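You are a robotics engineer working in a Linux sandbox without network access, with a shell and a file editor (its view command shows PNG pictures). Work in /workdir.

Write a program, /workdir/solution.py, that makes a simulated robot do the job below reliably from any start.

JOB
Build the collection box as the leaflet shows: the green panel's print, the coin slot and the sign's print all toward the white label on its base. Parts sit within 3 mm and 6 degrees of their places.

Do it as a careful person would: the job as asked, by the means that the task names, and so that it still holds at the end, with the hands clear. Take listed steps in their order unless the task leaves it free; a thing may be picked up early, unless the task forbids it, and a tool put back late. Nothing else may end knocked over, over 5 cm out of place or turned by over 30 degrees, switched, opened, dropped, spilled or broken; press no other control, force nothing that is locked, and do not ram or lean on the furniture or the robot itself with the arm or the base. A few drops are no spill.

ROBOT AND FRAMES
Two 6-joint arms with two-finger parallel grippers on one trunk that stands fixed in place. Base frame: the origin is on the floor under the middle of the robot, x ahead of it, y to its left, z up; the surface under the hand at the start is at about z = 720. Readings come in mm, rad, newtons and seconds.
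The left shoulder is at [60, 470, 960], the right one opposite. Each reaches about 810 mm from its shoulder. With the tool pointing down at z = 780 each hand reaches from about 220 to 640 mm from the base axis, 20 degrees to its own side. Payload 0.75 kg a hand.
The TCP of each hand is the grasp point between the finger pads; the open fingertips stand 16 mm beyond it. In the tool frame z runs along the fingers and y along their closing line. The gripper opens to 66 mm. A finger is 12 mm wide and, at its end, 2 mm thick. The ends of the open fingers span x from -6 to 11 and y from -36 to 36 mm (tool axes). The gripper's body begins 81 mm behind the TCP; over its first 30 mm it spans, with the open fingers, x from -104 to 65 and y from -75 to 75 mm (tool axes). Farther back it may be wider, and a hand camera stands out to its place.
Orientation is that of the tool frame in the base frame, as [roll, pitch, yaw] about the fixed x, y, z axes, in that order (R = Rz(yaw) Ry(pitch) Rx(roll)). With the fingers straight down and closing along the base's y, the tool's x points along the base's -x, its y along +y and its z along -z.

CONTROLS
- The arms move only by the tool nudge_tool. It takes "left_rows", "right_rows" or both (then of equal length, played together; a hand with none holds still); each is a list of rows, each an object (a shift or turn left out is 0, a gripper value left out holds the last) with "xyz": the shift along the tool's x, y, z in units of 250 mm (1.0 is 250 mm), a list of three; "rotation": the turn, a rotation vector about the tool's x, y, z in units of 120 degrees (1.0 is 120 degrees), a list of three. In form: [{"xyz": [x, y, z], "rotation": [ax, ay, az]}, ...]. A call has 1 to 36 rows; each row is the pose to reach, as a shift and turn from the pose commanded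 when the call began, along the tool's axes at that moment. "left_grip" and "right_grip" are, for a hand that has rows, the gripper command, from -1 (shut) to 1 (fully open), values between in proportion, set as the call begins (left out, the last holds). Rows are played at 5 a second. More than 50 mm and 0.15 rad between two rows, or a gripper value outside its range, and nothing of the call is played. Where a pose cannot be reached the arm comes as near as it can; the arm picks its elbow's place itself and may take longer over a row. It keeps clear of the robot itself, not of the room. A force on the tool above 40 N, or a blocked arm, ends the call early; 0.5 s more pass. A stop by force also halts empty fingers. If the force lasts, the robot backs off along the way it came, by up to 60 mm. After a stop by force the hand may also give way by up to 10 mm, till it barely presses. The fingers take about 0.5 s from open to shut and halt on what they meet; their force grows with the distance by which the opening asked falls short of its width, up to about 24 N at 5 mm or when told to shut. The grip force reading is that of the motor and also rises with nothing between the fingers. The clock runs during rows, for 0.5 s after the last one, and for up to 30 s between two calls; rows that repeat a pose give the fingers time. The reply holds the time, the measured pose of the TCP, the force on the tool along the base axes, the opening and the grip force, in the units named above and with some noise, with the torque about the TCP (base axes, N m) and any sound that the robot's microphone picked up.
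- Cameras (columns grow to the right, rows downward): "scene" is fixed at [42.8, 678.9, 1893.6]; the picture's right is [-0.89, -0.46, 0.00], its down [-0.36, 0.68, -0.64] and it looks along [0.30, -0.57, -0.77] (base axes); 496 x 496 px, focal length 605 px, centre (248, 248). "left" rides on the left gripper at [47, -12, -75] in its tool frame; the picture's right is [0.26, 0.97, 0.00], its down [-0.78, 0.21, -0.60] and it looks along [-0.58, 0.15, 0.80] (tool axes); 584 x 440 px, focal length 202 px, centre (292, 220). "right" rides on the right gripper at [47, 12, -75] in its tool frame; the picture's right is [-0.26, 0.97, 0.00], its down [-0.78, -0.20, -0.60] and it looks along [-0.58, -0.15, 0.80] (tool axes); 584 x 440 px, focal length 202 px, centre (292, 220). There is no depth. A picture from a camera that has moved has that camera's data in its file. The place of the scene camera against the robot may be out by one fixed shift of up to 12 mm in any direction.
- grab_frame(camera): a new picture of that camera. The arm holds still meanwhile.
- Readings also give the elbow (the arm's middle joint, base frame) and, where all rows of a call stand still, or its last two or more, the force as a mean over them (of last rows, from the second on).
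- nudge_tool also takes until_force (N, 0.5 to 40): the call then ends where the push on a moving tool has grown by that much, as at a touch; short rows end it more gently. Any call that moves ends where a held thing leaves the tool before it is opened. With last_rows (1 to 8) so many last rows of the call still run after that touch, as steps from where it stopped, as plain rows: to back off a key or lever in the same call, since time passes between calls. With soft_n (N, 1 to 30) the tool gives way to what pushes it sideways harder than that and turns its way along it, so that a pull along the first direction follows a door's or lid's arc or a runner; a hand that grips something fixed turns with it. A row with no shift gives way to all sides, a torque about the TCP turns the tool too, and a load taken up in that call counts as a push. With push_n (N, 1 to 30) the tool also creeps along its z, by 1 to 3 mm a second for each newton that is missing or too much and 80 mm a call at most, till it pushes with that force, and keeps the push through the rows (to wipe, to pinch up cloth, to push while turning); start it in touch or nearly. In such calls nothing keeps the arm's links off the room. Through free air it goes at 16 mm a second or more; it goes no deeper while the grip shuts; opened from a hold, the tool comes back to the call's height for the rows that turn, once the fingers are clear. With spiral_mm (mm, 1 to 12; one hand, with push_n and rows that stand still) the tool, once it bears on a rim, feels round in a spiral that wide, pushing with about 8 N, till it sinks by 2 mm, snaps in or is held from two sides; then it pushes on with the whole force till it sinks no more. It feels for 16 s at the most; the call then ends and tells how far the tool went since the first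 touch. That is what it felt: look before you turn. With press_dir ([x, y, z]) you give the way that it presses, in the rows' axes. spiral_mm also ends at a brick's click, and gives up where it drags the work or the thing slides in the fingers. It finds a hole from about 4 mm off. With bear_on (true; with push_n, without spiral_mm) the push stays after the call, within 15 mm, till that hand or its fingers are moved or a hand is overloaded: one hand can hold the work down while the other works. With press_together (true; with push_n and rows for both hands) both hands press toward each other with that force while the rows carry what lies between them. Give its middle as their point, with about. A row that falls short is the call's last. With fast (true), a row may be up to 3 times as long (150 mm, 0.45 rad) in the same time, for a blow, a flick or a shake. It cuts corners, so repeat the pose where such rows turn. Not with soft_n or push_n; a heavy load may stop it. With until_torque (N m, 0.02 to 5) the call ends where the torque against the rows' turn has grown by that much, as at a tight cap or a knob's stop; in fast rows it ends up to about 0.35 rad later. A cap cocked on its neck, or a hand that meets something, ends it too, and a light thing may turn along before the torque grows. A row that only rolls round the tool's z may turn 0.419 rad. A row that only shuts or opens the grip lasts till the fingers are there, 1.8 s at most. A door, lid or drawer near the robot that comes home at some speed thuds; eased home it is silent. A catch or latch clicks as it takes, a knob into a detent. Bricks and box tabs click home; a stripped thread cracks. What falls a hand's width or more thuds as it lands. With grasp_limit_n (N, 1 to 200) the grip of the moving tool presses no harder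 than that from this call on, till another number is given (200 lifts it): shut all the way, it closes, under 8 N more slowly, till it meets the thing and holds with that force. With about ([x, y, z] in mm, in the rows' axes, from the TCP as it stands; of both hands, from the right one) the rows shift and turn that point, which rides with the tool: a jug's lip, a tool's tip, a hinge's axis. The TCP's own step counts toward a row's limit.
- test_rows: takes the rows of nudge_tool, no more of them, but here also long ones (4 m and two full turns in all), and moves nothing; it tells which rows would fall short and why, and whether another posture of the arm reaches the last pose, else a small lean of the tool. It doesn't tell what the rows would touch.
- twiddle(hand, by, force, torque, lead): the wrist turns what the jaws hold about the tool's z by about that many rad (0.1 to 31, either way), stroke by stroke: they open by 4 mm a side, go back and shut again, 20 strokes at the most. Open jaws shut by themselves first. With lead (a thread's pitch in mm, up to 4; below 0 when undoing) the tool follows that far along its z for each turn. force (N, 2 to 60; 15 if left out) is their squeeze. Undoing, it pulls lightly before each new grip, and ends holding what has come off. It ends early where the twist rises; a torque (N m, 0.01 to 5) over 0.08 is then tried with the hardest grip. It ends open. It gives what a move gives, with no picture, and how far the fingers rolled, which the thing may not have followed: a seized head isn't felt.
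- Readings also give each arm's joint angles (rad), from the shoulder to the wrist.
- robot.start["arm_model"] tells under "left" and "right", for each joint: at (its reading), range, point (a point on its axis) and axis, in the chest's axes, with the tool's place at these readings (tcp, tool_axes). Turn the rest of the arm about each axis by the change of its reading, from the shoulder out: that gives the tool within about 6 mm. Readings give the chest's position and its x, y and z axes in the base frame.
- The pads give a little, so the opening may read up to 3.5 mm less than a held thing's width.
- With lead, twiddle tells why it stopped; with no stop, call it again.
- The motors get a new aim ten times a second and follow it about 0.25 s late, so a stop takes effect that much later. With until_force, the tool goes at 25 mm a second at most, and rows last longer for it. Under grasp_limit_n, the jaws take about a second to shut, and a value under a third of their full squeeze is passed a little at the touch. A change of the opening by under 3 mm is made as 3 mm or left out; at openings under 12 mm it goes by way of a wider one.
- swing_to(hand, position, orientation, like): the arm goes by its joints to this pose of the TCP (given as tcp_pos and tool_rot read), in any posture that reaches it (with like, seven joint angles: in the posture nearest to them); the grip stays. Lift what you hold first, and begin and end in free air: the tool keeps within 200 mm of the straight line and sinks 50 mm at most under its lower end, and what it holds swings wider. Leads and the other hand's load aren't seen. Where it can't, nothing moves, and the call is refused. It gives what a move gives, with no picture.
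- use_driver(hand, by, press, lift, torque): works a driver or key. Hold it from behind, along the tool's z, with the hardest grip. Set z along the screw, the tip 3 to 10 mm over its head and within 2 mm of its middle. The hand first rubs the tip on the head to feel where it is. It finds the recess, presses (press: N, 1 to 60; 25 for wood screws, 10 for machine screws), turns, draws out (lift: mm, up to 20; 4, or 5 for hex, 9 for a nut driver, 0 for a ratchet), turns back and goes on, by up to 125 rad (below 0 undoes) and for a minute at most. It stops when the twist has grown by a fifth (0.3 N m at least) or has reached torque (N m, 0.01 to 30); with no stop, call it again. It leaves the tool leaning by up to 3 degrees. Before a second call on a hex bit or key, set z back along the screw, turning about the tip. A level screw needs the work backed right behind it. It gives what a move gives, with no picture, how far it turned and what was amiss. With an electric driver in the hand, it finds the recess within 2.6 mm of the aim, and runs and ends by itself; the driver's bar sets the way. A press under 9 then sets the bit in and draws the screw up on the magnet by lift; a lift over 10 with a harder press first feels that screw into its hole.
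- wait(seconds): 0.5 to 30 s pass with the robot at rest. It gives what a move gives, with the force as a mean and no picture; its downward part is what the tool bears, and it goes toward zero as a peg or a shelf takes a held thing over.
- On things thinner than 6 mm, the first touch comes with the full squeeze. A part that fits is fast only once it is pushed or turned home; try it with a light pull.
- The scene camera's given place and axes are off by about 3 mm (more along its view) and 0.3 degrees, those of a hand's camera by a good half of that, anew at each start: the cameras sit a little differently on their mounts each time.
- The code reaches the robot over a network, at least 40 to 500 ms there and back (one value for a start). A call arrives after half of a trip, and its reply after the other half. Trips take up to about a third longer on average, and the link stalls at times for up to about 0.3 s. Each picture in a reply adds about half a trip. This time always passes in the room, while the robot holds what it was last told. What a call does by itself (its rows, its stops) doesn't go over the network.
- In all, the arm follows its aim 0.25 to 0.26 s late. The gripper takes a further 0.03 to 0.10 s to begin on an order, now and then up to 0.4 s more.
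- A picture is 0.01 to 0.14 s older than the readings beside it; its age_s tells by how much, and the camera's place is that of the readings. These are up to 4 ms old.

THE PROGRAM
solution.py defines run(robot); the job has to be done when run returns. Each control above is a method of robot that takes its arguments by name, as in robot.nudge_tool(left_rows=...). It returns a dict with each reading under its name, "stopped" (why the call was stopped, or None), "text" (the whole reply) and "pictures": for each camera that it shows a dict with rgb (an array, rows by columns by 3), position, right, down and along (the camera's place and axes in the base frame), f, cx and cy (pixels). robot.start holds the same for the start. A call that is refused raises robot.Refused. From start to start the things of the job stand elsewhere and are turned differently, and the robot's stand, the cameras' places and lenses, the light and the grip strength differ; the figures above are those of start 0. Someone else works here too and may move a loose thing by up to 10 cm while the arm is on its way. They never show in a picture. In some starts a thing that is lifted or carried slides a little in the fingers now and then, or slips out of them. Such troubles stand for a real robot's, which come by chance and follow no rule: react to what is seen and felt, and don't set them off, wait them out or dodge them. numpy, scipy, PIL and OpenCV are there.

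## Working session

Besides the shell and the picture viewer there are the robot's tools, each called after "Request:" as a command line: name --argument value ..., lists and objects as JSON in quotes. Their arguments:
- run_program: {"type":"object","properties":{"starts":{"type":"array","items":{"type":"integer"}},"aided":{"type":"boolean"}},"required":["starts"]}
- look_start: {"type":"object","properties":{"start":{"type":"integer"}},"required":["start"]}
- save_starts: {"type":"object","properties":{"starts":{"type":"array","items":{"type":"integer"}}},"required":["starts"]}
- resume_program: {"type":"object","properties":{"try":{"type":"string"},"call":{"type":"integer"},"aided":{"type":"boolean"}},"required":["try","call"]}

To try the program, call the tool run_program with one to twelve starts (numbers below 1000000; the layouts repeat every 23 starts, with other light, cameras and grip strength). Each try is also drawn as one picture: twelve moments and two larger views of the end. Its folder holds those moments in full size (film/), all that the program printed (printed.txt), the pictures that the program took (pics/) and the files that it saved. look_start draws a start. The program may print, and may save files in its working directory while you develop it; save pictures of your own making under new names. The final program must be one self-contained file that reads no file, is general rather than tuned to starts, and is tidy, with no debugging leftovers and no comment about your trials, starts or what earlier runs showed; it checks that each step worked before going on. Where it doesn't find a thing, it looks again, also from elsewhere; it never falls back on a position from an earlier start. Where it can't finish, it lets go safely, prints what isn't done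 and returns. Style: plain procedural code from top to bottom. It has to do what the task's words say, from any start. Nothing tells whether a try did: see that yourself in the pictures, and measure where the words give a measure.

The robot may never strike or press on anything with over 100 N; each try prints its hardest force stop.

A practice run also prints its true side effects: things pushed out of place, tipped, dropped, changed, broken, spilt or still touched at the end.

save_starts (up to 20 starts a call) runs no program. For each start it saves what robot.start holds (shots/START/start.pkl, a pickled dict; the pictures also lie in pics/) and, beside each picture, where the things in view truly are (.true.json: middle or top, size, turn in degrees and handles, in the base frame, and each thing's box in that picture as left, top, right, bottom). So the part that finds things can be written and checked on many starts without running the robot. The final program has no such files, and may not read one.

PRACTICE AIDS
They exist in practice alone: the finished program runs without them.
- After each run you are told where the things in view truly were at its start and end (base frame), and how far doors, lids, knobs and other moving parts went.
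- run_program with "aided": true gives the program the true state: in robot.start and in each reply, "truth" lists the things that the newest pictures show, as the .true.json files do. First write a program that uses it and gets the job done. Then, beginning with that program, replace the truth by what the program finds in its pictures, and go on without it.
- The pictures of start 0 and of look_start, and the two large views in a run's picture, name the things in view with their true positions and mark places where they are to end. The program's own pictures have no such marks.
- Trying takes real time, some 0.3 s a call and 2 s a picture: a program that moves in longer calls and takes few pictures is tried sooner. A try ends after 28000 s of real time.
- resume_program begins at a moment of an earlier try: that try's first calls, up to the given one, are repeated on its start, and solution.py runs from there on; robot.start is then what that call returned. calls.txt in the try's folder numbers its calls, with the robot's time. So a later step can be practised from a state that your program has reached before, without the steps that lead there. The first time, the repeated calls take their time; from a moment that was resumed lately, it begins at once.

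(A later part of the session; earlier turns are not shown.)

```bash
cd /workdir && cat src/b_vision.py
```

```text
# ---------------------------------------------------------------- seeing

# Colours against the table's: brightness, warmth and greenness, as logarithms.
COLOURS = {"table": ((-0.1, 0, 0), (0.3, 0.12, 0.08)),
           "wood": ((-0.8, 0.9, 0.03), (0.35, 0.25, 0.1)),
           "post": ((-0.35, 0.65, 0.08), (0.3, 0.22, 0.1)),
           "dark": ((-1.45, 0.55, 0), (0.4, 0.3, 0.1)),
           "shade": ((-1.8, 0.9, 0), (0.55, 0.4, 0.12)),
           "hole": ((-2.8, 0.9, 0), (0.65, 0.9, 0.5)),
           "green": ((-2.0, -0.1, 0.95), (0.5, 0.4, 0.25)),
           "yellow": ((-0.85, 1.75, 0.55), (0.5, 0.5, 0.2))}


def snap(hand):
    picture = world["robot"].grab_frame(camera=hand)["pictures"][hand]
    view = dict(hand=hand, camera=hand + " camera", f=picture["f"], centre=np.array([picture["cx"], picture["cy"]]) - 0.5,
                image=cv2.GaussianBlur(picture["rgb"].astype(np.float32), (0, 0), 0.6))
    if hand not in world["white"]:
        points = spots(range(280, 640, 10), range(-500, 450, 10), TABLE)
        colours = pixels_at(view, project(view, points[in_view(view, points, [])]))
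        colours = colours[colours.sum(1) > np.percentile(colours.sum(1), 50)]
        world["white"][hand] = np.median(colours, axis=0)
    view["image"] *= 200 / world["white"][hand]
    return view


def project(view, points):
    local = apply(inv(where(view["camera"])), points)
    return local[..., :2] / np.maximum(local[..., 2:], 1e-3) * view["f"] + view["centre"]


def pixels_at(view, pixels):
    grid = pixels.reshape(len(pixels), -1, 2).astype(np.float32)
    colours = cv2.remap(view["image"], grid[..., 0], grid[..., 1], cv2.INTER_CUBIC, borderMode=cv2.BORDER_REPLICATE)
    return colours.reshape(*pixels.shape[:-1], 3)


def likeness(colours, kind):
    """From 0 to 1, how much the colours look like this material."""
    red, green, blue = np.moveaxis(np.log((np.maximum(colours, 0) + 6) / 206), -1, 0)
    tone = np.stack([(red + green + blue) / 3, red - blue, green - (red + blue) / 2], axis=-1)
    return 1 / (1 + (norm((tone - COLOURS[kind][0]) / COLOURS[kind][1]) / 2) ** 6)


def depth_to(eye, points, pose, solids):
    """At what share of the way to each point the line of sight first meets one of the solids."""
    back = inv(pose)
    origin, depth = apply(back, eye), np.full(len(points), np.inf)
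    rays = apply(back, points) - origin
    for planes in solids:
        rates = rays @ planes[:, :3].T + 1e-9
        meets = -(planes[:, :3] @ origin + planes[:, 3]) / rates
        enter, leave = np.where(rates < 0, meets, 0).max(1), np.where(rates > 0, meets, np.inf).min(1)
        depth = np.where(enter < leave, np.minimum(depth, enter), depth)
    return depth


def in_view(view, points, things, slack=0):
    """Which points lie in the picture, and at most slack mm behind a gripper or one of the things."""
    camera, pixels = where(view["camera"]), project(view, points)
    seen = ((pixels > 4) & (pixels < 2 * view["centre"] - 4)).all(1) & (apply(inv(camera), points)[:, 2] > 20)
    screens = [(where(name), SHAPES[name]["solids"]) for name in things]
    for hand in HANDS:
        screens += hand_solids(where(hand), gap(hand))[:2 if hand == view["hand"] else 3]
    for pose, solids in screens:
        seen[seen] = depth_to(camera[:3, 3], points[seen], pose, solids) > 1 - slack / norm(points[seen] - camera[:3, 3])
    return seen


def known_things():
    return [name for name in SHAPES if where(name)[2, 3] > 0]


def riders(name):
    return [other for other in SHAPES if world["parent"][other] == name]


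def colour_spots(name):
    """Where which colour shows on the thing, and on which of the parts that stand in it and fill its holes."""
    own = [(kind, points, None) for kind, points in SHAPES[name]["colours"] if kind != "hole" or not riders(name)]
    return own + [(kind, apply(world["pose"][part], points), part) for part in riders(name) for kind, points in SHAPES[part]["colours"]]


def pixel_rates(view, name, points, directions):
    """How far each point of a thing moves in the picture, along its direction, with each error."""
    camera = where(view["camera"])
    local = apply(inv(camera), points)
    slope = np.c_[directions, -(directions * local[:, :2]).sum(1) / local[:, 2]] * view["f"] / local[:, 2:]
    slope = slope @ camera[:3, :3].T
    return np.c_[slope, np.cross(points, slope)] @ (twists_of(name) - twists_of(view["camera"]))


def breadth(view, points):
    """How many pixels broad an edge shows at these points; close to the lens its rounding tells."""
    return np.hypot(1, 0.4 * view["f"] / norm(points - where(view["camera"])[:3, 3]))


def edge_samples(view, name):
    """Points along the thing's visible edges: pixels, normals, rates, the number on the same edge, and how broad it shows."""
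    camera, pose = where(view["camera"]), where(name)
    edges = apply(pose, SHAPES[name]["edges"])
    counts = np.ceil(norm(edges[:, 1] - edges[:, 0]) * view["f"] / norm(edges.mean(1) - camera[:3, 3]) / 2).astype(int)
    index = np.repeat(np.arange(len(edges)), counts)
    along = (edges[:, 1] - edges[:, 0])[index]
    points = edges[index, 0] + along * np.concatenate([(np.arange(n) + 0.5) / n for n in counts])[:, None]
    pixels = project(view, points)
    tangents = project(view, points + along / counts[index, None]) - pixels
    stride = np.ceil(3.5 * breadth(view, points) / (norm(tangents) + 1e-6)).astype(int)
    keep = in_view(view, points, known_things()) & (np.arange(len(index)) % stride == 0) & (norm(tangents) > 0.3)
    index, points, pixels, tangents = index[keep], points[keep], pixels[keep], tangents[keep]
    normals = tangents[:, ::-1] * (-1, 1) / norm(tangents)[:, None]
    # Of edges that run too close together to be told apart, only those on the outline are used.
    sight = [apply(camera, np.c_[(pixels + side * normals - view["centre"]) / view["f"], np.ones(len(pixels))]) for side in (-0.4, 0.4)]
    inner = np.isfinite([depth_to(camera[:3, 3], ends, pose, SHAPES[name]["solids"]) for ends in sight]).all(0)
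    a, b = cKDTree(pixels).query_pairs(4, output_type="ndarray").T
    close = (index[a] != index[b]) & (abs((normals[a] * normals[b]).sum(1)) > 0.95)
    close &= abs(((pixels[a] - pixels[b]) * normals[a]).sum(1)) < 2.5
    keep = ~(inner & np.isin(np.arange(len(index)), np.r_[a[close], b[close]]))
    index, points, pixels, normals = index[keep], points[keep], pixels[keep], normals[keep]
    return pixels, normals, pixel_rates(view, name, points, normals), np.bincount(index, minlength=1)[index], breadth(view, points)


def edge_peaks(view, pixels, normals, reach):
    """The places and strengths (0 to 1) of the clearest changes of colour along each normal."""
    steps = np.arange(-reach - 1.5, reach + 1.6, 0.5)
    line = pixels[:, None] + steps[:, None] * normals[:, None]
    profile = np.mean([pixels_at(view, line + k * normals[:, None, ::-1] * (-1, 1)) for k in (-1.5, 0, 1.5)], axis=0)
    change = norm(profile[:, 4:] - profile[:, :-4]) * np.sqrt(150 / (profile[:, 2:-2].mean(2).clip(0) + 30))
    before, here, after = change[:, :-2], change[:, 1:-1], change[:, 2:]
    places = steps[3:-3] + 0.25 * (before - after) / np.minimum(before - 2 * here + after, -1e-6)
    strengths = np.where((here >= before) & (here > after), here ** 2 / (here ** 2 + 28 ** 2), 0)
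    best = np.argsort(-strengths, axis=1)[:, :3 + reach // 4]
    return np.take_along_axis(places, best, 1), np.take_along_axis(strengths, best, 1)


def align(rates, places, strengths, weights, starts, widths):
    """From each start, draws the model's edges onto the peaks; gives the best end and its matches."""
    size = rates.shape[1]
    for width in widths:
        fits = strengths * np.exp(-0.5 * np.square((places - (starts @ rates.T)[..., None]) / width))
        match, target = fits.max(2), places[np.arange(len(places)), fits.argmax(2)]
        pull = (match * weights / max(1, width / 1.5) ** 2)[..., None] * rates
        information = rates.T @ pull + np.eye(size)
        scores = 0.3 * match @ weights - 0.5 * np.square(starts).sum(1)
        starts = np.linalg.solve(information, (target[:, None] @ pull).transpose(0, 2, 1))[..., 0]
    best = scores.argmax()
    return starts[best], information[best], match[best]


def fit(views, names):
    """Updates the filter from the edges of these things; gives the share of each one's edges that matched."""
    values, vectors = np.linalg.eigh(world["cov"])
    root = vectors[:, values > 1e-9] * np.sqrt(values[values > 1e-9])
    state = np.zeros(root.shape[1])
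    for limit, tries in ((36, 48), (8, 24), (4, 1)):
        samples = [(view, name, *edge_samples(view, name)) for view in views for name in names]
        samples = [sample for sample in samples if len(sample[2])]
        if sum(len(sample[2]) for sample in samples) < 10:
            return dict.fromkeys([*names, "all"], 0.0)
        rates, counts, broad = (np.concatenate([sample[k] for sample in samples]) for k in (4, 5, 6))
        reach = int(np.clip(3 * np.percentile(norm(rates @ root), 90) + 2, 4, limit))
        places, strengths = map(np.concatenate, zip(*[edge_peaks(sample[0], *sample[2:4], reach) for sample in samples]))
        rates, places = rates @ root / broad[:, None], places / broad[:, None]
        sizes, modes = np.linalg.eigh(rates.T @ rates)
        modes = modes.T[sizes > min(0.0025, sizes[-1] / 2)]
        rates, now = rates @ modes.T, modes @ state
        scatter = chance.normal(size=(tries, len(now))) * np.linspace(0, 1.3, tries)[:, None]
        scatter *= np.minimum(1, reach / 2 / (abs(scatter @ rates.T * broad).max(1, keepdims=True) + 1e-6))
        widths = np.r_[np.geomspace(max(1, reach / 5 / broad.mean()), 0.8, 8), 0.8, 0.8]
        weights = 20 / (3 + counts)    # a long edge counts little more than a short one
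        found, information, match = align(rates, places + (rates @ now)[:, None], strengths, weights, now + scatter, widths)
        correct(root @ (modes.T @ found - state))
        state = modes.T @ found
    root = root @ modes.T
    world["cov"] = world["cov"] - root @ (np.eye(len(found)) - np.linalg.inv(information)) @ root.T
    owners = np.concatenate([[sample[1]] * len(sample[2]) for sample in samples])
    parts = {"all": weights, **{name: weights * (owners == name) for name in names}}
    return {name: part @ (match > 0.25) / (part.sum() + 10) for name, part in parts.items()}


def search(view, name, middle, reach):
    """The level poses near a place at which the thing's colours suit the picture best, best first."""
    cell, margin = 4, 40
    size = int(2 * reach / cell)
    axis = (np.arange(size + 2 * margin) - size / 2 - margin) * cell
    groups = []
    for kind, points, _ in colour_spots(name):
        plane = spots(middle[0] + axis, middle[1] + axis, TABLE + points[0, 2])
        suits = likeness(pixels_at(view, project(view, plane).reshape(len(axis), -1, 2)), kind)
        suits[~in_view(view, plane, []).reshape(suits.shape)] = 0.2
        groups.append((cv2.blur(suits, (2, 2)).astype(np.float32), points))
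    yaws = np.arange(-180, 180, 4)
    scores = np.zeros((len(yaws), size, size), np.float32)
    for score, yaw in zip(scores, yaws):
        for suits, points in groups:
            cells = np.round(apply(level(0, 0, 0, yaw), points)[:, :2] / cell + 0.5).astype(int) + margin
            score += np.log(0.1 + sum(suits[i:i + size, j:j + size] for i, j in cells) / len(cells)) / len(groups)
    poses = []
    for _ in range(8):
        k, i, j = np.unravel_index(scores.argmax(), scores.shape)
        poses.append((np.exp(scores[k, i, j]), level(middle[0] + axis[i + margin], middle[1] + axis[j + margin], TABLE, yaws[k])))
        scores[np.arange(k - 6, k + 7) % len(yaws), max(0, i - 6):i + 7, max(0, j - 6):j + 7] = -9
    return poses


def place_seen(view, name, pose):
    """Starts a thing afresh on the table, known only by where it shows in the picture."""
    assume(name, None, pose, [60, 60, 0.2, 0.05, 0.05, 3])
    rates = pixel_rates(view, name, apply(pose, [(0, 0, 20)] * 2), np.eye(2))
    gain = world["cov"] @ rates.T
    world["cov"] = world["cov"] - gain @ np.linalg.solve(rates @ gain + 16 * np.eye(2), gain.T)


def agreement(view, name):
    """How well the thing's colours show where it is thought to be, and how much of it is in view."""
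    shares, cover = [], 1.0
    for kind, points, part in colour_spots(name):
        points = apply(where(name), points)
        cover = min(cover, in_view(view, points, []).mean())
        seen = in_view(view, points, [other for other in known_things() if other != part], 6)
        if seen.sum() > 1:
            shares.append(0.05 + 0.95 * likeness(pixels_at(view, project(view, points[seen])), kind).mean())
    return np.prod(shares) ** (1 / len(shares)) if shares else 0.0, cover


def detect(view, name, middle, reach, need):
    """Tries the likeliest poses of a thing in the picture, and keeps the best if it is as good as needed."""
    memory, tried = remember(), []
    for suits, pose in search(view, name, middle, reach):
        place_seen(view, name, pose)
        share = fit([view], [name, *riders(name)])["all"]
        colours, cover = agreement(view, name)
        tried.append((colours * share * min(1, 0.4 + cover), cover, remember()))
        restore(memory)
    quality, cover, state = max(tried, key=lambda entry: entry[0])
    if quality > need and cover > 0.45:
        restore(state)
        return True
    return False


def confirm(view, name, *others):
    """Fits a thing where it is thought to be; undoes that if the picture does not bear it out.

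    After a poor fit the arm's errors are doubted, since edges may have locked on to their neighbours.
    """
    memory, tried = remember(), []
    for doubt in (0, 0.7, 2):
        loosen(view["hand"], doubt * np.ones(6))
        share = fit([view], [name, *others])["all"]
        tried.append((share - 0.02 * doubt, remember()))
        restore(memory)
        if share > 0.88:
            break
    share = keep_best(tried)
    if share > 0.68 or share > 0.58 and agreement(view, name)[0] > 0.75:
        return True
    restore(memory)
    return False
```

```bash
cd /workdir && cat src/c_motion.py; cat src/d_job.py | head -330
```

```text
# ---------------------------------------------------------------- moving

def rest_offset(hand, joints):
    """How far each joint's aim lies from the joint when friction holds it neither way."""
    return SAG * tool_rates(*forward(hand, joints))[2] + world["drift"][hand]


def take_up_aim(hand):
    """Takes it that the arm is aimed at the place where it rests."""
    world["goal"][hand] = read_joints(hand)
    world["aim"][hand] = read_joints(hand) + rest_offset(hand, read_joints(hand))


def play(hand, aims, opening=None, **options):
    """Sends joint aims as rows; gives why the arm stopped early, if it did."""
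    if opening is not None:
        options[hand + "_grip"] = opening / 33 - 1
    while aims:
        back, rows = inv(forward(hand, world["aim"][hand])[0]), []
        while aims and len(rows) < 36 and (not rows or norm(rows[-1]["rotation"]) < 1.3):
            world["aim"][hand] = aims.pop(0)
            step = back @ forward(hand, world["aim"][hand])[0]
            rows.append({"xyz": (step[:3, 3] / 250).tolist(), "rotation": (turn_of(step) / 120).tolist()})
        before = read_joints(hand)
        world["reply"] = world["robot"].nudge_tool(**{hand + "_rows": rows}, **options)
        loosen(hand, 0.02 + 0.15 * np.sqrt(norm(read_joints(hand) - before)) * np.ones(6))
        if world["reply"]["stopped"]:
            take_up_aim(hand)
            return world["reply"]["stopped"]
    return None


def move(hand, poses, pace=30, touching=False, **options):
    """Takes the tool along straight lines through the poses, at most pace mm a row.

    Each joint is aimed beyond its goal by its sag and its friction.  In free air the way starts
    where the arm is, and the miss at its end is learnt; in touch it goes on from the last goal.
    """
    offset = world["offset"][hand]
    joints = (world["goal"][hand] if touching else read_joints(hand)) + offset
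    lead = world["aim"][hand] - (joints - offset) - rest_offset(hand, joints - offset)
    aims = []
    for pose in poses:
        first, start = joints, forward(hand, joints)[0]
        far = norm(turn_of(inv(start) @ pose)) > 20 or norm(pose[:3, 3] - start[:3, 3]) > 150
        last = solve(hand, pose, None if far else first)[0]
        rows = int(np.ceil(1.3 * max(norm(pose[:3, 3] - start[:3, 3]) / pace, abs(last - first).max() / min(0.11, pace / 100), 0.1)))
        for share in np.arange(1, rows + 1) / rows:
            share -= 0.3 * np.sin(2 * np.pi * share) / (2 * np.pi)
            guess = first + (last - first) * share
            waypoint = forward(hand, guess)[0]
            waypoint[:3, 3] = start[:3, 3] + (pose[:3, 3] - start[:3, 3]) * share
            previous, joints = joints, solve(hand, waypoint, guess)[0]
            lead = np.clip(lead + 4 * (joints - previous), -PLAY, PLAY)
            aims.append(joints - offset + rest_offset(hand, joints - offset) + lead)
    world["goal"][hand] = joints - offset
    stopped = play(hand, in_short_steps(hand, aims + aims[-1:]), **options)
    if not touching:
        drift = np.clip(world["drift"][hand] + 0.6 * (world["goal"][hand] - read_joints(hand)), -0.04, 0.04)
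        world["drift"][hand], world["aim"][hand] = 0.8 * drift, world["aim"][hand] - 0.2 * drift
    return stopped


def in_short_steps(hand, aims):
    """Puts more aims in between wherever a row would be too long."""
    steps = [world["aim"][hand]]
    while aims:
        step = inv(forward(hand, steps[-1])[0]) @ forward(hand, aims[0])[0]
        if norm(step[:3, 3]) > 45 or norm(turn_of(step)) > 8:
            aims = [(steps[-1] + aims[0]) / 2] + aims
        else:
            steps, aims = steps + aims[:1], aims[1:]
    return steps[1:]


def settle(hand, pose, within=1.0, pace=30, opening=None):
    """Moves to a pose in free air and corrects the miss."""
    for _ in range(4):
        stopped = move(hand, [pose], pace, opening=opening)
        miss = inv(pose) @ where(hand)
        if stopped or max(norm(miss[:3, 3]), 1.5 * norm(turn_of(miss))) < within:
            return stopped
        pace, opening = 4, None
    return None


def pressing(hand, pose, force):
    """Where to send the tool so that it stays at the pose while it presses down with a force."""
    rates = tool_rates(*forward(hand, read_joints(hand)))
    give = rates @ (GIVE * rates[2] * -force)
    return frame(pose[:3, 3] + give[:3], give[3:] / DEG) @ frame(-pose[:3, 3]) @ pose


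def set_fingers(hand, opening):
    play(hand, [world["aim"][hand]] * 5, opening)


def grip_pose(point, face, lean):
    """The tool's pose for a pinch at a point: turned about the upright, then leant about its closing line."""
    return frame(point, (0, 0, face)) @ frame(turn=(0, lean, 0)) @ DOWN @ frame(-PINCH)


# ---------------------------------------------------------------- finding

# Where each hand looks over the table from: x, y, z of its pinch, its turn and its lean.
LOOKOUTS = {"left": [(370, 80, 990, 0, -6), (420, 270, 990, 0, -14), (400, 90, 970, 0, -22),
                     (480, 330, 970, 0, -16), (310, 60, 1010, 0, 0), (320, 290, 1010, 0, 0)],
            "right": [(330, -330, 1020, 0, -6), (460, -330, 990, 0, -12), (400, -170, 990, 0, -10),
                      (300, -330, 1020, 0, 4), (450, -250, 980, 0, -24), (320, -90, 1010, 0, -4)]}
PARKED = {"left": (330, 300, 1020), "right": (330, -330, 1020)}
NUDGED = [4, 4, 0, 0, 0, 2]    # how far a thing on the table may lie from where it was last seen


def held_by(hand):
    return next(iter(riders(hand)), None)


def corners_of(names):
    return np.vstack([apply(where(name), SHAPES[name]["edges"]).reshape(-1, 3) for name in names])


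def clear_height():
    """The height at which the fingertips, or what they carry, pass over all the parts."""
    standing = [name for name in SHAPES if world["parent"][name] not in HANDS]
    return 35 + max(TABLE + 124, corners_of(standing)[:, 2].max())


def rise(hand):
    """Goes straight up, slowly at first, till the hand can pass over the parts."""
    lowest = where(held_by(hand))[2, 3] if held_by(hand) else apply(where(hand), PINCH)[2]
    start, height = where(hand), clear_height() - lowest
    if height > 30:
        move(hand, [raised(start, 26)], 6, touching=True)
    if height > 5:
        move(hand, [raised(start, height)], 20)


def park(hand):
    rise(hand)
    move(hand, [grip_pose(PARKED[hand], 0, -10)])


def survey(hand, names):
    """Looks for things on the table from one lookout after the other; tells whether all were found."""
    park(other_hand(hand))
    rise(hand)
    for need in (0.7, 0.56):    # a doubtful find is taken only in the second round
        for x, y, z, face, lean in LOOKOUTS[hand]:
            move(hand, [grip_pose((x, y, z), face, lean)])
            view = snap(hand)
            names = [name for name in names if not detect(view, name, (470, y), 300, need)]
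            if "base" in known_things() and "base" not in names:
                confirm(view, *with_frame("base"))
            if not names:
                return True
    return False


def with_frame(name):
    """The thing and, for the base, the posts and the lid that are home, which may have rocked in their seats."""
    parts = [part for part in world["done"] if name == "base" and part not in PANELS]
    for part in parts:
        assume(part, *world["seat"][part], [0.3, 0.3, 0.2, 1.2, 1.2, 1] if part in POSTS else [2, 2, 0.5, 0.3, 0.3, 1.5])
    return [name, *parts]


def look(hand, holder, name):
    return confirm(snap(hand), *dict.fromkeys([*with_frame(holder), name]))


def look_over(hand, name):
    """Checks that a thing on the table is still in its place; if not, finds it anew."""
    loosen(name, NUDGED)
    view = snap(hand)
    if confirm(view, *with_frame(name)):
        return True
    detect(view, name, where(name)[:2, 3], 130, 0.62) or survey(hand, [name])
    return False


def contrast(view, name, points, ground):
    """How far the colours at points of a part differ from those of its ground."""
    colours, plain = (pixels_at(view, project(view, apply(where(name), some))).clip(0) + 10 for some in (points, ground))
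    return norm(np.log(colours / np.median(plain, axis=0)))


def read_grooves(view, name):
    """Turns the post's frame so that its grooves lie where its top shows them; tells whether it does."""
    notches = np.vstack([spots((6.5, 8), (-3, -2), 116), spots((-3, -2), (6.5, 8), 116)])
    turns = [level(0, 0, 0, yaw) for yaw in (0, 90, 180, 270)]
    depths = [contrast(view, name, apply(turn, notches), spots((-3, 0, 3), (-3, 0, 3), 116)).mean() for turn in turns]
    note("grooves", np.array(depths))  #DEV
    assume(name, holder_of(name), world["pose"][name] @ turns[np.argmax(depths)], STOCK[name][2])
    return max(depths) > 0.5 + sorted(depths)[-2]


def read_print(view, name):
    """Turns the part's frame so that its front is the printed face; tells whether the face is in view."""
    face = np.array([(x, 0, z) for x in range(-24, 25, 2) for z in range(30, 82, 2)], float)
    face = face[in_view(view, apply(where(name), face), [])]
    if len(face) < 400:
        return False
    printed = np.mean(contrast(view, name, face, face) > 0.5)
    note("print", name, printed, len(face))  #DEV
    if (printed > 0.1) != (apply(inv(where(name)), where(view["camera"])[:3, 3])[1] < 0):
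        assume(name, holder_of(name), world["pose"][name] @ level(0, 0, 0, 180), STOCK[name][2])
    return True


def bumps(pose, points):
    """Whether the gripper, with its tool at this pose, meets any of the points."""
    return any((apply(inv(part), points) @ planes[:, :3].T + planes[:, 3]).max(1).min() < 0
               for part, solids in hand_solids(pose, 10) for planes in solids)


def best_grip(name, options):
    """Of (hand, grip, lean, poses of the thing), the hand and grip that reach all poses freely, with the least lean."""
    others = corners_of([other for other in known_things() if other != name])
    best, best_worth = (None, None), -np.inf
    for hand, grip, lean, poses in sorted(options, key=lambda option: abs(option[2])):
        cost = 0.008 * abs(lean) + 0.01 * max(0, -lean - 8)
        if 0.4 - cost > best_worth and not any(bumps(pose @ grip, others) for pose in poses):
            margin = min(0.4, *[room(hand, pose @ grip) for pose in poses])
            if margin > -0.15 and margin - cost > best_worth:
                best, best_worth = (hand, grip), margin - cost
    return best


# ---------------------------------------------------------------- the base

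WORKPLACE = (362, -30)    # where both arms reach the whole height of the box


def free_place(yaw):
    """A place for the base that both arms reach, with a clear way there."""
    start = where("base")
    others = np.vstack([apply(where(name), fringe(x, y, 0)) for name, x, y in
                        (("lid", 68, 68), ("post block", 120, 25), ("panel block", 120, 65))])
    best, best_cost = None, np.inf
    for x in range(362, 440, 8):
        for y in range(-110, 40, 8):
            goal = level(x, y, TABLE, yaw)
            clear = min(abs(apply(inv(between(start, goal, share)), others)[:, :2]).max(1).min() - 72 for share in (0.3, 0.6, 1))
            cost = np.hypot(x - WORKPLACE[0], y - WORKPLACE[1]) + 4 * max(0, 18 - clear)
            if cost < best_cost:
                best, best_cost = goal, cost
    return best


def pinch_base(hand, grip):
    """Comes down to the base, looking at it on the way, and pinches the outer wall of a socket."""
    move(hand, [raised(where("base") @ grip, 150)], opening=28)
    if not look_over(hand, "base"):
        return False
    for height in (50, 22):
        settle(hand, where("base") @ grip @ frame((0, 0, -height)), 1.5)
        if not confirm(snap(hand), "base"):
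            return False
    settle(hand, where("base") @ grip @ frame((0, 0, -12)), 1.0, 6)
    move(hand, [where("base") @ grip], 4)
    set_fingers(hand, 0)
    note("gap", gap(hand))  #DEV
    return 10 < gap(hand) < 16


def draw_base_near():
    """Slides the base to where both arms reach it, turning it a little toward square with the robot."""
    yaw = yaw_of(where("base"))
    yaw += np.clip((45 - yaw) % 90 - 45, -22, 22)
    for _ in range(6):
        start, goal = where("base"), free_place(yaw)
        if norm(start[:2, 3] - goal[:2, 3]) < 20:
            return True
        poses = (raised(start, 50), start, between(start, goal, 0.5), goal)
        hand, grip = best_grip("base", [
            (hand, level(0, 0, 0, side) @ grip_pose((x, 65.2, 24), face, lean) @ frame((0.8, 0, 8)), lean, poses)
            for hand in HANDS for side in (0, 90, 180, 270) for x in (-48, 48) for face in (0, 180)
            for lean in (0, 12, -12, 24, -24, 34, -34)])
        if hand is None:
            return False
        note("drag", hand, six(goal), six(grip))  #DEV
        if pinch_base(hand, grip):
            hand_over("base", hand, np.ones(6))
            move(hand, [goal @ inv(world["pose"]["base"])], 12, touching=True)
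            end = where("base")
            assume("base", None, level(end[0, 3], end[1, 3], TABLE, yaw_of(end)), [3, 3, 0.2, 0.05, 0.05, 3])
        move(hand, [where(hand)], opening=28)
        move(hand, [where(hand) @ frame((0, 0, -20))], 10)
        rise(hand)
        look_over(hand, "base")
        if hand == "left":
            park(hand)
    return False


# ---------------------------------------------------------------- the parts

SOCKETS = [level(-48, -48, 8, 0), level(48, -48, 8, 90), level(48, 48, 8, 180), level(-48, 48, 8, 270)]
SEATED = [0.3, 0.3, 0.2, 0.2, 0.2, 1]    # how far a part that is home may lie from its place

# For each kind of part: the point of the pinch, the part's thickness there, the opening to come with,
# how deep it goes into its seat, its half sizes there, and by how many degrees it is tilted to go in.
# Its way in is a list of strokes with a check after each.  A stroke is a list of steps:
# the force to press with, then the inset, height, share of the tilt and swing that poised() takes.
KINDS = {
    "post": dict(pinch=(-2.5, -2.5, 50), thick=20, opening=38, depth=16, half=(10, 10), tilt=(7, 7), way=[
        [(0, 3, -5, 1), (0, -2, -6, 1), (1.5, -1, -6, 0.7)],
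        [(1.5, -1, -10, 0.5), (2, 0, -14, 0), (3.5, 0, -16, 0)]]),
    "panel": dict(pinch=(0, 0, 58), thick=3, opening=24, depth=100, half=(42.5, 1.5), tilt=(6, 6), way=[
        [(0, (2.2, 1), -3, 1), (1, (2.2, -7), -3, 1), (0.5, (0, -1), -5, 1)],
        [(0, (-2.5, 0), -6, 1, -1), (0, (-2.5, 0), -11.5, 1, -1), (1, (-2.5, -7), -11, 1, 5), (0.5, (-1, -1), -11, 0.5)],
        [(0.5, 0, -18, 0), (0.5, 0, -95, 0), (2.5, 0, -100, 0)]]),
    "lid": dict(pinch=(0, 3.8, 21), thick=22, opening=44, depth=9, half=(58, 58), tilt=(3.5, 3.5), way=[
        [(0, -3, -6.5, 1)], [(1, 6, -6.5, 1)],
        [(1, 4, -7, 0.4), (1, 2, -8, 0), (2, (3, -3), -9, 0), (2, (-3, 3), -9, 0), (2, 3, -9, 0), (2, -3, -9, 0), (2.5, 0, -9, 0)]]),
    "sign": dict(pinch=(0, 0, 68), thick=4, opening=26, depth=13, half=(18, 2), tilt=(7, 6), way=[
        [(0, (5, 1), -3, 1), (1, (5, -7), -3, 1)], [(1, (-6, 0), -4, 1), (1, (-3, 0), -7, 1)],
        [(1, (0, -1), -11, 0), (2.5, (0, -0.5), -13, (0, 0.2))]])}    # it stays upright by resting on its slot's side


def kind_of(name):
    return KINDS["post" if name in POSTS else "panel" if name in PANELS else name]


def holder_of(name):
    """The thing on the table that the part stands in, or the part itself."""
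    return name if world["parent"][name] is None else holder_of(world["parent"][name])


def plan_seats():
    """Gives each part the thing that takes it and its place there; the far sockets are filled first."""
    sockets = sorted(SOCKETS, key=lambda socket: -norm((where("base") @ socket)[:3, 3] - shoulder("right")))
    walls = [level(0, 50.5, 24), level(-50.5, 0, 24, 90), level(50.5, 0, 24, 90), level(0, -50.5, 24)]
    world["seat"] = {name: ("base", place) for name, place in zip([*POSTS, *PANELS, "lid"], [*sockets, *walls, level(0, 0, 115)])}
    world["seat"]["sign"] = ("lid", level(0, 3.8, 23.5))


def shoulder(hand):
    return apply(world["chest"], world["model"][hand]["point"][1])


def home(name):
    seat, place = world["seat"][name]
    return where(seat) @ place


def deviation(name):
    """How far the part's middle lies from its place."""
    middle = (0, 0, SHAPES[name]["edges"][..., 2].max() / 2)
    return apply(inv(home(name)) @ where(name), middle) - middle


def other_hand(hand):
    return HANDS[1 - HANDS.index(hand)]


def stand_by(hand, aside):
    """Has the idle hand watch the box from its own side, turned aside by some degrees; tells whether it sees it."""
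    for _ in range(2):
        middle = where("base")[:2, 3]
        face = np.arctan2(*(middle - shoulder(hand)[:2])[::-1]) / DEG - aside * np.sign(shoulder(hand)[1])
        pose = grip_pose(apply(level(*middle, 935, face), (-215, 0, 0)), face, -30)
        if norm(pose[:3, 3] - where(hand)[:3, 3]) > 30:
            rise(hand)
            move(hand, [pose], opening=66)
        if look_over(hand, "base"):
            return True
    return False


def inspect(hand, name):
    """Looks at a part in its holder, and reads which way its grooves or its print face."""
    part = where(name)
    if name in POSTS:
        poses = [where(holder_of(name)) @ grip_pose(world["pose"][name][:3, 3] + (0, 0, 150), face, 0) for face in (0, 180)]
    else:
        side = np.sign(apply(inv(part), shoulder(hand))[1])
        poses = [part @ grip_pose((0, 50 * side, 160), -90 * side, -5)]
    move(hand, [max(poses, key=lambda pose: room(hand, pose))], opening=60)
    if not look_over(hand, holder_of(name)):
        return False
    view = snap(hand)
    return confirm(view, holder_of(name), name) and (read_grooves if name in POSTS else read_print)(view, name)


def choose_grip(hand, name):
    """The pinch that suits both the part's holder and its seat; posts are pinched across their row."""
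    kind, options = kind_of(name), []
    poses = [where(name), raised(where(name), clear_height() - 25 - where(name)[2, 3]),
             home(name), raised(home(name), max(50, kind["depth"] + 15))]
    for face in (0, 90, 180, 270) if name in POSTS else (0, 180):
        point = np.array(kind["pinch"], float)
        if name in POSTS:
            point[1 - face // 90 % 2] = 0
        if name not in POSTS or abs((world["pose"][name] @ level(0, 0, 0, face))[0, 0]) > 0.7:
            options += [(hand, grip_pose(point, face, lean), lean, poses) for lean in (0, 8, -8, 15, -15, 22, -22, 30, -30)]
    grip = best_grip(name, options)[1]
    note(name, "grip", six(grip) if grip is not None else None, grip is not None and [round(float(room(hand, p @ grip)), 2) for p in poses])  #DEV
    return grip


def holds(hand, name):
    return -2.5 < gap(hand) - kind_of(name)["thick"] < 1.5


def take(hand, name):
    """Comes down over a part, looking at it on the way, and pinches it."""
    kind, holder = kind_of(name), holder_of(name)
    if name in (*POSTS, "front panel", "sign") and holder != "base" and not inspect(hand, name):
        return
    grip = choose_grip(hand, name)
    if grip is None:
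        return
    move(hand, [raised(where(name) @ grip, clear_height() - apply(where(name) @ grip, PINCH)[2])], opening=kind["opening"])
    if not look_over(hand, holder):
        return
    for height in (overhang(name) + 12, 8):
        settle(hand, raised(where(name) @ grip, height), 1.5, 15)
        if not look(hand, holder, name):
            return
    settle(hand, where(name) @ grip, 1.2, 5)
    set_fingers(hand, 0)
    note("gap", gap(hand))  #DEV
    if holds(hand, name):
        # The fingers centre the part and turn it square to their faces.
        miss = inv(where(hand)) @ where(name) @ grip
        assume(name, hand, inv(grip), np.zeros(6))
        shift_in_pinch(name, [0.7, 0.15, 0.7, 1.2, 1, 0.4], (apply(miss, PINCH) - PINCH) * (1, 0, 1), turn_of(miss)[1])
        rise(hand)
        if holds(hand, name):
```

```bash
cd /workdir && sed -n 325,540p src/d_job.py; cat dev/build.sh; cat dev/wrap.py; cat dev/sm.py; cat dev/ed.py
```

```text
        # The fingers centre the part and turn it square to their faces.
        miss = inv(where(hand)) @ where(name) @ grip
        assume(name, hand, inv(grip), np.zeros(6))
        shift_in_pinch(name, [0.7, 0.15, 0.7, 1.2, 1, 0.4], (apply(miss, PINCH) - PINCH) * (1, 0, 1), turn_of(miss)[1])
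        rise(hand)
        if holds(hand, name):
            measure_held([snap(hand)], name, [])
        note("in hand", six(grip @ world["pose"][name]))  #DEV
    else:
        draw_back(hand, name)


def overhang(name):
    """How far the part stands up beyond the pinch."""
    return SHAPES[name]["edges"][..., 2].max() - kind_of(name)["pinch"][2]


def draw_back(hand, name):
    """Opens the fingers and draws them off the part."""
    move(hand, [where(hand)], opening=kind_of(name)["opening"])
    move(hand, [where(hand) @ frame((0, 0, -overhang(name) - 15))], 12)
    rise(hand)


def shift_in_pinch(name, spread, shift=0, swing=0):
    """Shifts a held part, swings it about the closing line, and adds doubt about it in the tool's axes."""
    world["pose"][name] = frame(PINCH + shift, (0, swing, 0)) @ frame(-PINCH) @ world["pose"][name]
    loosen(name, spread, inv(world["pose"][name]) @ frame(PINCH))


def seek_held(view, name):
    """Finds a part that has slid or swung far in the fingers."""
    memory, tried = remember(), []
    down = -where(view["hand"])[2, :3] * (1, 0, 1)
    for slide in np.arange(-8, overhang(name), 1.5):
        for swing in chance.normal(size=3) * (1, 6, 22):
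            shift_in_pinch(name, [2, 0.1, 1.5, 1.5, 3, 0.4], slide * down, swing)
            tried.append((fit([view], [name])[name], remember()))
            restore(memory)
    keep_best(tried)


def fit_held(views, name, others, slip, doubt, handicap):
    """Tries a fit of a held part, with doubt about its slip and the arms; gives its worth and its result."""
    memory = remember()
    shift_in_pinch(name, slip * np.array([0.6, 0.03, 0.6, 0.4, 2.5, 0.2]))
    for view in views:
        loosen(view["hand"], doubt * np.ones(6))
    shares, result = fit(views, [name, *others]), remember()
    restore(memory)
    return (shares[name] + shares["all"]) / 2 - handicap, result


def measure_held(views, name, others):
    """Fits a held part, allowing for more slip if the fit is poor; gives the share of the edges that match."""
    tried = [fit_held(views, name, others, 1, 0, 0)]
    if tried[0][0] < 0.86:
        tried += [fit_held(views, name, others, 4, 0, 0.03), fit_held(views, name, others, 1, 0.8, 0.03)]
    if max(worth for worth, _ in tried) < 0.78:
        seek_held(views[0], name)
        tried.append(fit_held(views, name, others, 2, 0, 0.05))
    return keep_best(tried)


def look_at_box(hand):
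    """Takes a picture with each hand and finds the box in the idle hand's; gives the pictures and the box's parts."""
    loosen("base", [1, 1, 0, 0, 0, 0.7])
    views, box = [snap(hand), snap(other_hand(hand))], with_frame("base")
    return views if confirm(views[1], *box) else None, box


def watch(hand, name):
    """Measures the box and the held part with both cameras; tells whether both are plainly seen."""
    views, box = look_at_box(hand)
    seen = holds(hand, name) and views is not None and measure_held(views, name, box) > 0.68
    if not seen: note("!unseen", gap(hand))  #DEV
    return seen


def poised(name, lead, inset, height, tilt, swing=0):
    """The pose of a part over its seat, tilted down toward its lead corner.

    That corner lies by inset inside the seat's corner, at a height over the seat's rim,
    and the part is swung about it so that its other end goes that far toward the lead side.
    """
    kind = kind_of(name)
    corner = np.r_[lead * kind["half"], 0]
    angles = lead * kind["tilt"] * tilt
    pose = frame(corner + (*(-lead * inset), kind["depth"] + height), (0, 0, -lead.prod() * swing / kind["half"][0] / 2 / DEG))
    return home(name) @ pose @ frame(turn=(-angles[1], angles[0], 0)) @ frame(-corner)


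def holding_at(name, pose):
    """The tool's pose that has the held part at this pose."""
    return pose @ inv(world["pose"][name])


def make_stroke(hand, name, lead, stroke):
    """Makes one stroke of the way in; tells whether the part has come as deep as it should."""
    poses = [pressing(hand, holding_at(name, poised(name, lead, *step)), force) for force, *step in stroke]
    _, inset, height, *tilt = stroke[-1]
    move(hand, poses, 2 if height > -50 else 5, touching=True)
    if not watch(hand, name):
        return False
    note("   stroke", stroke[-1], corners(name, lead))  #DEV
    underside = np.c_[oblong(*kind_of(name)["half"]), np.zeros(4)]
    short = apply(where(name), underside) - apply(poised(name, lead, inset, height, *tilt), underside)
    return short[:, 2].max() < 2 - 0.04 * height


def insert(hand, name):
    """One try at bringing the held part home."""
    kind = kind_of(name)
    lead = np.sign(apply(inv(home(name)), shoulder(hand))[:2])
    inset = kind["way"][0][0][1]
    move(hand, [holding_at(name, poised(name, lead, inset, clear_height() - home(name)[2, 3] - kind["depth"], 1))])
    if not watch(hand, name):
        return False
    settle(hand, holding_at(name, poised(name, lead, inset, 9, 1)), 1.5, 10)
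    if not watch(hand, name):
        return False
    settle(hand, holding_at(name, poised(name, lead, inset, 3, 1)), 0.9, 3)
    note("hover", lead, corners(name, lead))  #DEV
    for stroke in kind["way"]:
        if not any(holds(hand, name) and make_stroke(hand, name, lead, stroke) for _ in range(2)):
            return False
    _, *last_step = kind["way"][-1][-1]
    move(hand, [holding_at(name, poised(name, lead, *last_step))], 3, touching=True)    # takes the push off
    return True


def is_home(hand, name):
    """Whether both cameras show the part in its place."""
    seat, place = world["seat"][name]
    assume(name, seat, place, [0.7, 0.7, 2, 2 if name == "sign" else 1, 1, 1.5])
    views, box = look_at_box(hand)
    share = fit(views, [name, *box])[name] if views else 0
    miss = deviation(name)
    note("left", share, miss)  #DEV
    if share < 0.55 or norm(miss[:2]) > 1.8 or miss[2] > 3.5:
        note("!nothome")  #DEV
        return False
    assume(name, seat, place, SEATED)
    return True


def let_go(hand, name):
    """Opens the fingers; a part that is not over its seat has slipped, and is looked for where it came from."""
    place = where(name)
    if norm(place[:2, 3] - home(name)[:2, 3]) < 25:
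        hand_over(name, world["seat"][name][0], SEATED)
    else:
        note("!lost", gap(hand))  #DEV
        assume(name, *STOCK.get(name, (None, level(*place[:2, 3], TABLE, yaw_of(place)), NUDGED)))
    draw_back(hand, name)


def set_down(hand):
    """Puts the held part down on the freest spot of the table; flat parts are laid on their side."""
    name = held_by(hand)
    others = corners_of([other for other in known_things() if other != name])
    places = spots(range(340, 520, 20), range(-220, 140, 20) if hand == "right" else range(0, 380, 20), TABLE + 2)
    place = max(places, key=lambda place: norm(others[:, :2] - place[:2]).min())
    pose = level(*place, yaw_of(where(name)))
    if kind_of(name)["thick"] < 10:
        pose = pose @ frame(turn=(-50 * np.sign(apply(inv(pose), shoulder(hand))[1]), 0, 0))
    rise(hand)
    move(hand, [holding_at(name, raised(pose, clear_height() - TABLE))])
    move(hand, [holding_at(name, pose)], 6, until_force=12)
    hand_over(name, None, NUDGED)
    move(hand, [where(hand)], opening=66)


def install(hand, name):
    """Takes a part and brings it home, going back to the step that is needed whenever one fails."""
    for attempt in range(15):
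        rise(hand)
        if not stand_by(other_hand(hand), attempt // 3 % 3 * 18):
            continue
        if not held_by(hand):
            take(hand, name)
        elif holds(hand, name) and insert(hand, name) or not holds(hand, name):
            let_go(hand, name)
            if holder_of(name) == "base" and is_home(hand, name):
                return True
    return False


def run(robot):
    begin(robot)
    parts, done = [*POSTS, *PANELS, "lid", "sign"], world["done"]
    try:
        if survey("left", ["base", "lid", "sign block"]) and survey("right", ["post block", "panel block"]) and draw_base_near():
            plan_seats()
            for name in parts:
                if name == "lid":
                    park("left")
                if not install("left" if name in ("lid", "sign") else "right", name):
                    break
                done.append(name)
        for hand in HANDS:
            if held_by(hand):
                set_down(hand)
            park(hand)
    except robot.Refused as reason:
        print("The robot refused a move:", reason)
    print("The collection box is built." if done == parts else "Not done: " + ", ".join(parts[len(done):]))
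#!/bin/bash
# build.sh [experiment file]   -> solution.py with the dev harness;  build.sh final -> the tidy program
cd /workdir
if [ "$1" = final ]; then cat src/[a-y]_*.py | grep -v '#DEV$' > solution.py
else (cat src/[a-y]_*.py; echo; echo "VERBOSE = ${V:-0}"; [ -n "$1" ] && cat "$1"; cat dev/wrap.py) > solution.py; fi
python3 -c "import ast;ast.parse(open('solution.py').read())" && wc -l solution.py


# ======================= development harness (not part of the final program)
import pickle, time, traceback
np.set_printoptions(precision=2, suppress=True, linewidth=220)
LOG = []; CALLS = [0]; TR = []
def state():
    s = {k: (v.copy() if hasattr(v, 'copy') else v) for k, v in world.items() if k not in ('robot', 'reply')}
    s['reply'] = {k: v for k, v in world['reply'].items() if k not in ('pictures',)}
    return s
def note(*a):
    TR.append('%3d %5.0f ' % (CALLS[0], world['reply']['clock']) + ' '.join(('%.2f' % x if isinstance(x, float) else str(x)) for x in a))
def six(T): return np.r_[T[:3, 3], turn_of(T)]
def corners(name, lead):
    k = kind_of(name); c = np.r_[lead * k['half'], 0]; P = inv(home(name)) @ where(name)
    a = (apply(P, c) - c) * np.r_[-lead, 1] - (0, 0, k['depth']); c2 = c * (-1, 1, 1); b = (apply(P, c2) - c2) * np.r_[-lead, 1] - (0, 0, k['depth'])
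    return 'A%s B%s turn%s base%s' % (a.round(1), b.round(1), turn_of(P).round(1), six(where('base'))[[0, 1, 5]].round(1))
class Proxy:
    def __init__(s, r): s.r = r; s.start = r.start; s.Refused = r.Refused
    def __getattr__(s, n):
        f = getattr(s.r, n)
        def g(**k):
            r = f(**k); CALLS[0] += 1
            if n == 'grab_frame':
                p = r['pictures'][k['camera']]
                LOG.append(dict(call=CALLS[0], hand=k['camera'], before=state(), pic={a: b for a, b in p.items() if a != 'rgb'}, truth=r.get('truth'), fits=[]))
            else:
                snd = [l for l in r['text'].split('\n') if any(w in l.lower() for w in ('sound', 'hear', 'click', 'thud'))]
                if r.get('stopped') or snd: note('REPLY', n, r.get('stopped'), snd)
            return r
        return g
_fit, _move, _detect, _run = fit, move, detect, run
QUIET = [0]
def fit(views, names, *a):
    view = views[0]; b = {n: inv(where(view['camera'])) @ where(n) for n in names}
    r = _fit(views, names, *a)
    if not QUIET[0]:
        note('fit', ''.join(v['hand'][0] for v in views), '%.2f' % r['all'], ' '.join('%s=%.2f(%.1f)' % (n.replace('post ', 'p'), r[n], norm(apply(inv(where(view['camera'])) @ where(n), (0, 0, 20)) - apply(b[n], (0, 0, 20)))) for n in names))
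        for e in LOG[-len(views):]: e['fits'].append(list(names)); e['fitted'] = state()
    return r
def detect(view, name, *a):
    QUIET[0] += 1; r = _detect(view, name, *a); QUIET[0] -= 1
    note('detect', name, r, six(where(name)) if r else ''); return r
_agreement = agreement
def agreement(view, name):
    r = _agreement(view, name)
    if not QUIET[0]: TR[-1] += ' col %.2f/%.1f' % r
    return r
MOVES = []
def move(hand, poses, *a, **k):
    q0 = read_joints(hand); r = _move(hand, poses, *a, **k)
    m = where(hand) @ inv(poses[-1]); e = np.r_[where(hand)[:3, 3] - poses[-1][:3, 3], turn_of(m)]
    MOVES.append((CALLS[0], hand, q0, read_joints(hand), world['goal'][hand], world['aim'][hand], e, k.get('touching', False)))
    if VERBOSE: note('  move', hand[0], e.round(1), np.round(world['reply'][hand + '_wrist_force']))
    return r
_measure_held = measure_held
def measure_held(views, name, others):
    b = world['pose'][name]; r = _measure_held(views, name, others)
    for e in LOG[-len(views):]: e['fitted'] = state()
    d = world['pose'][name] @ inv(b); s = apply(d, PINCH) - PINCH
    if norm(s) > 2.5 or norm(turn_of(d)) > 5: note('!slid %.0f/%.0f' % (norm(s), norm(turn_of(d))), s, turn_of(d))
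    return r
def checkpoint(tag):
    pickle.dump(state(), open('ck_%s.pkl' % tag, 'wb')); note('CHECKPOINT', tag, 'call', CALLS[0])
def resume(robot, run, call):
    e = [e for e in pickle.load(open('/workdir/runs/%s/log.pkl' % run, 'rb'))[0] if e['call'] == call][0]
    world.clear(); world.update(e.get('fitted', e['before'])); world['robot'] = robot; CALLS[0] = call
def run(robot):
    t0 = time.process_time()
    try:
        _run(Proxy(robot))
    except Exception:
        TR.append(traceback.format_exc()); print(traceback.format_exc()[-600:])
    finally:
        note('END cpu', time.process_time() - t0, {h: (world['offset'][h] / DEG).round(1) for h in HANDS})
        pickle.dump((LOG, MOVES, state()), open('log.pkl', 'wb')); open('trace.txt', 'w').write('\n'.join(TR) + '\n')
# short summary of runs: sm.py 016
import sys,glob,re
for f in sorted(glob.glob('/workdir/runs/%s*/trace.txt'%sys.argv[1]),key=lambda f:int(f.split('start')[1].split('/')[0])):
    out=[];cur=''
    for l in open(f):
        w=l.split()
        if len(w)<3: continue
        t=' '.join(w[2:])
        if ' grip ' in t: out.append('| %s@%s'%(t.split(' grip')[0].replace('post ','p').replace(' panel','').replace(' pane',''),w[0]))
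        elif t.startswith('hover'): out.append('h')
        elif t.startswith('stroke'): out[-1]+='.'
        elif t.startswith('detect') and 'False' in t: out.append('NO-'+t.split(' False')[0][7:].replace(' ','')+'@'+w[0])
        elif t.startswith('detect') and int(w[0])>12: out.append('refound-'+t.split(' True')[0][7:].replace(' ','')+'@'+w[0])
        elif t.startswith('drag'): out.append('drag-'+w[3][0])
        elif t.startswith('gap') and not any(abs(float(w[3])-g)<.6 for g in (13.7,19.2,1.9,21.8,3)): out.append('GAP%s@%s'%(w[3],w[0]))
        elif t.startswith('print'): out.append('pr'+w[-2])
        elif t.startswith('REPLY'): out.append('{%s %s}'%(w[0],t[17:90]))
        elif t.startswith('!'): out.append('%s@%s'%(t[:14].split('[')[0].strip(),w[0]))
        elif 'Error' in l: out.append(l[:100])
        elif t.startswith('END'): out.append('END@%s'%w[0])
    print(f.split('/')[-2],' '.join(out))
A,B,C,D=['/workdir/src/%s.py'%x for x in ('a_core','b_vision','c_motion','d_job')]
def sub(f,a,b,n=1):
    s=open(f).read(); assert a in s,(f,a); open(f,'w').write(s.replace(a,b,n))
def between(f,a,b,new):
    s=open(f).read(); i=s.index(a); j=s.index(b,i) if b else len(s); open(f,'w').write(s[:i]+new+s[j:])
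```

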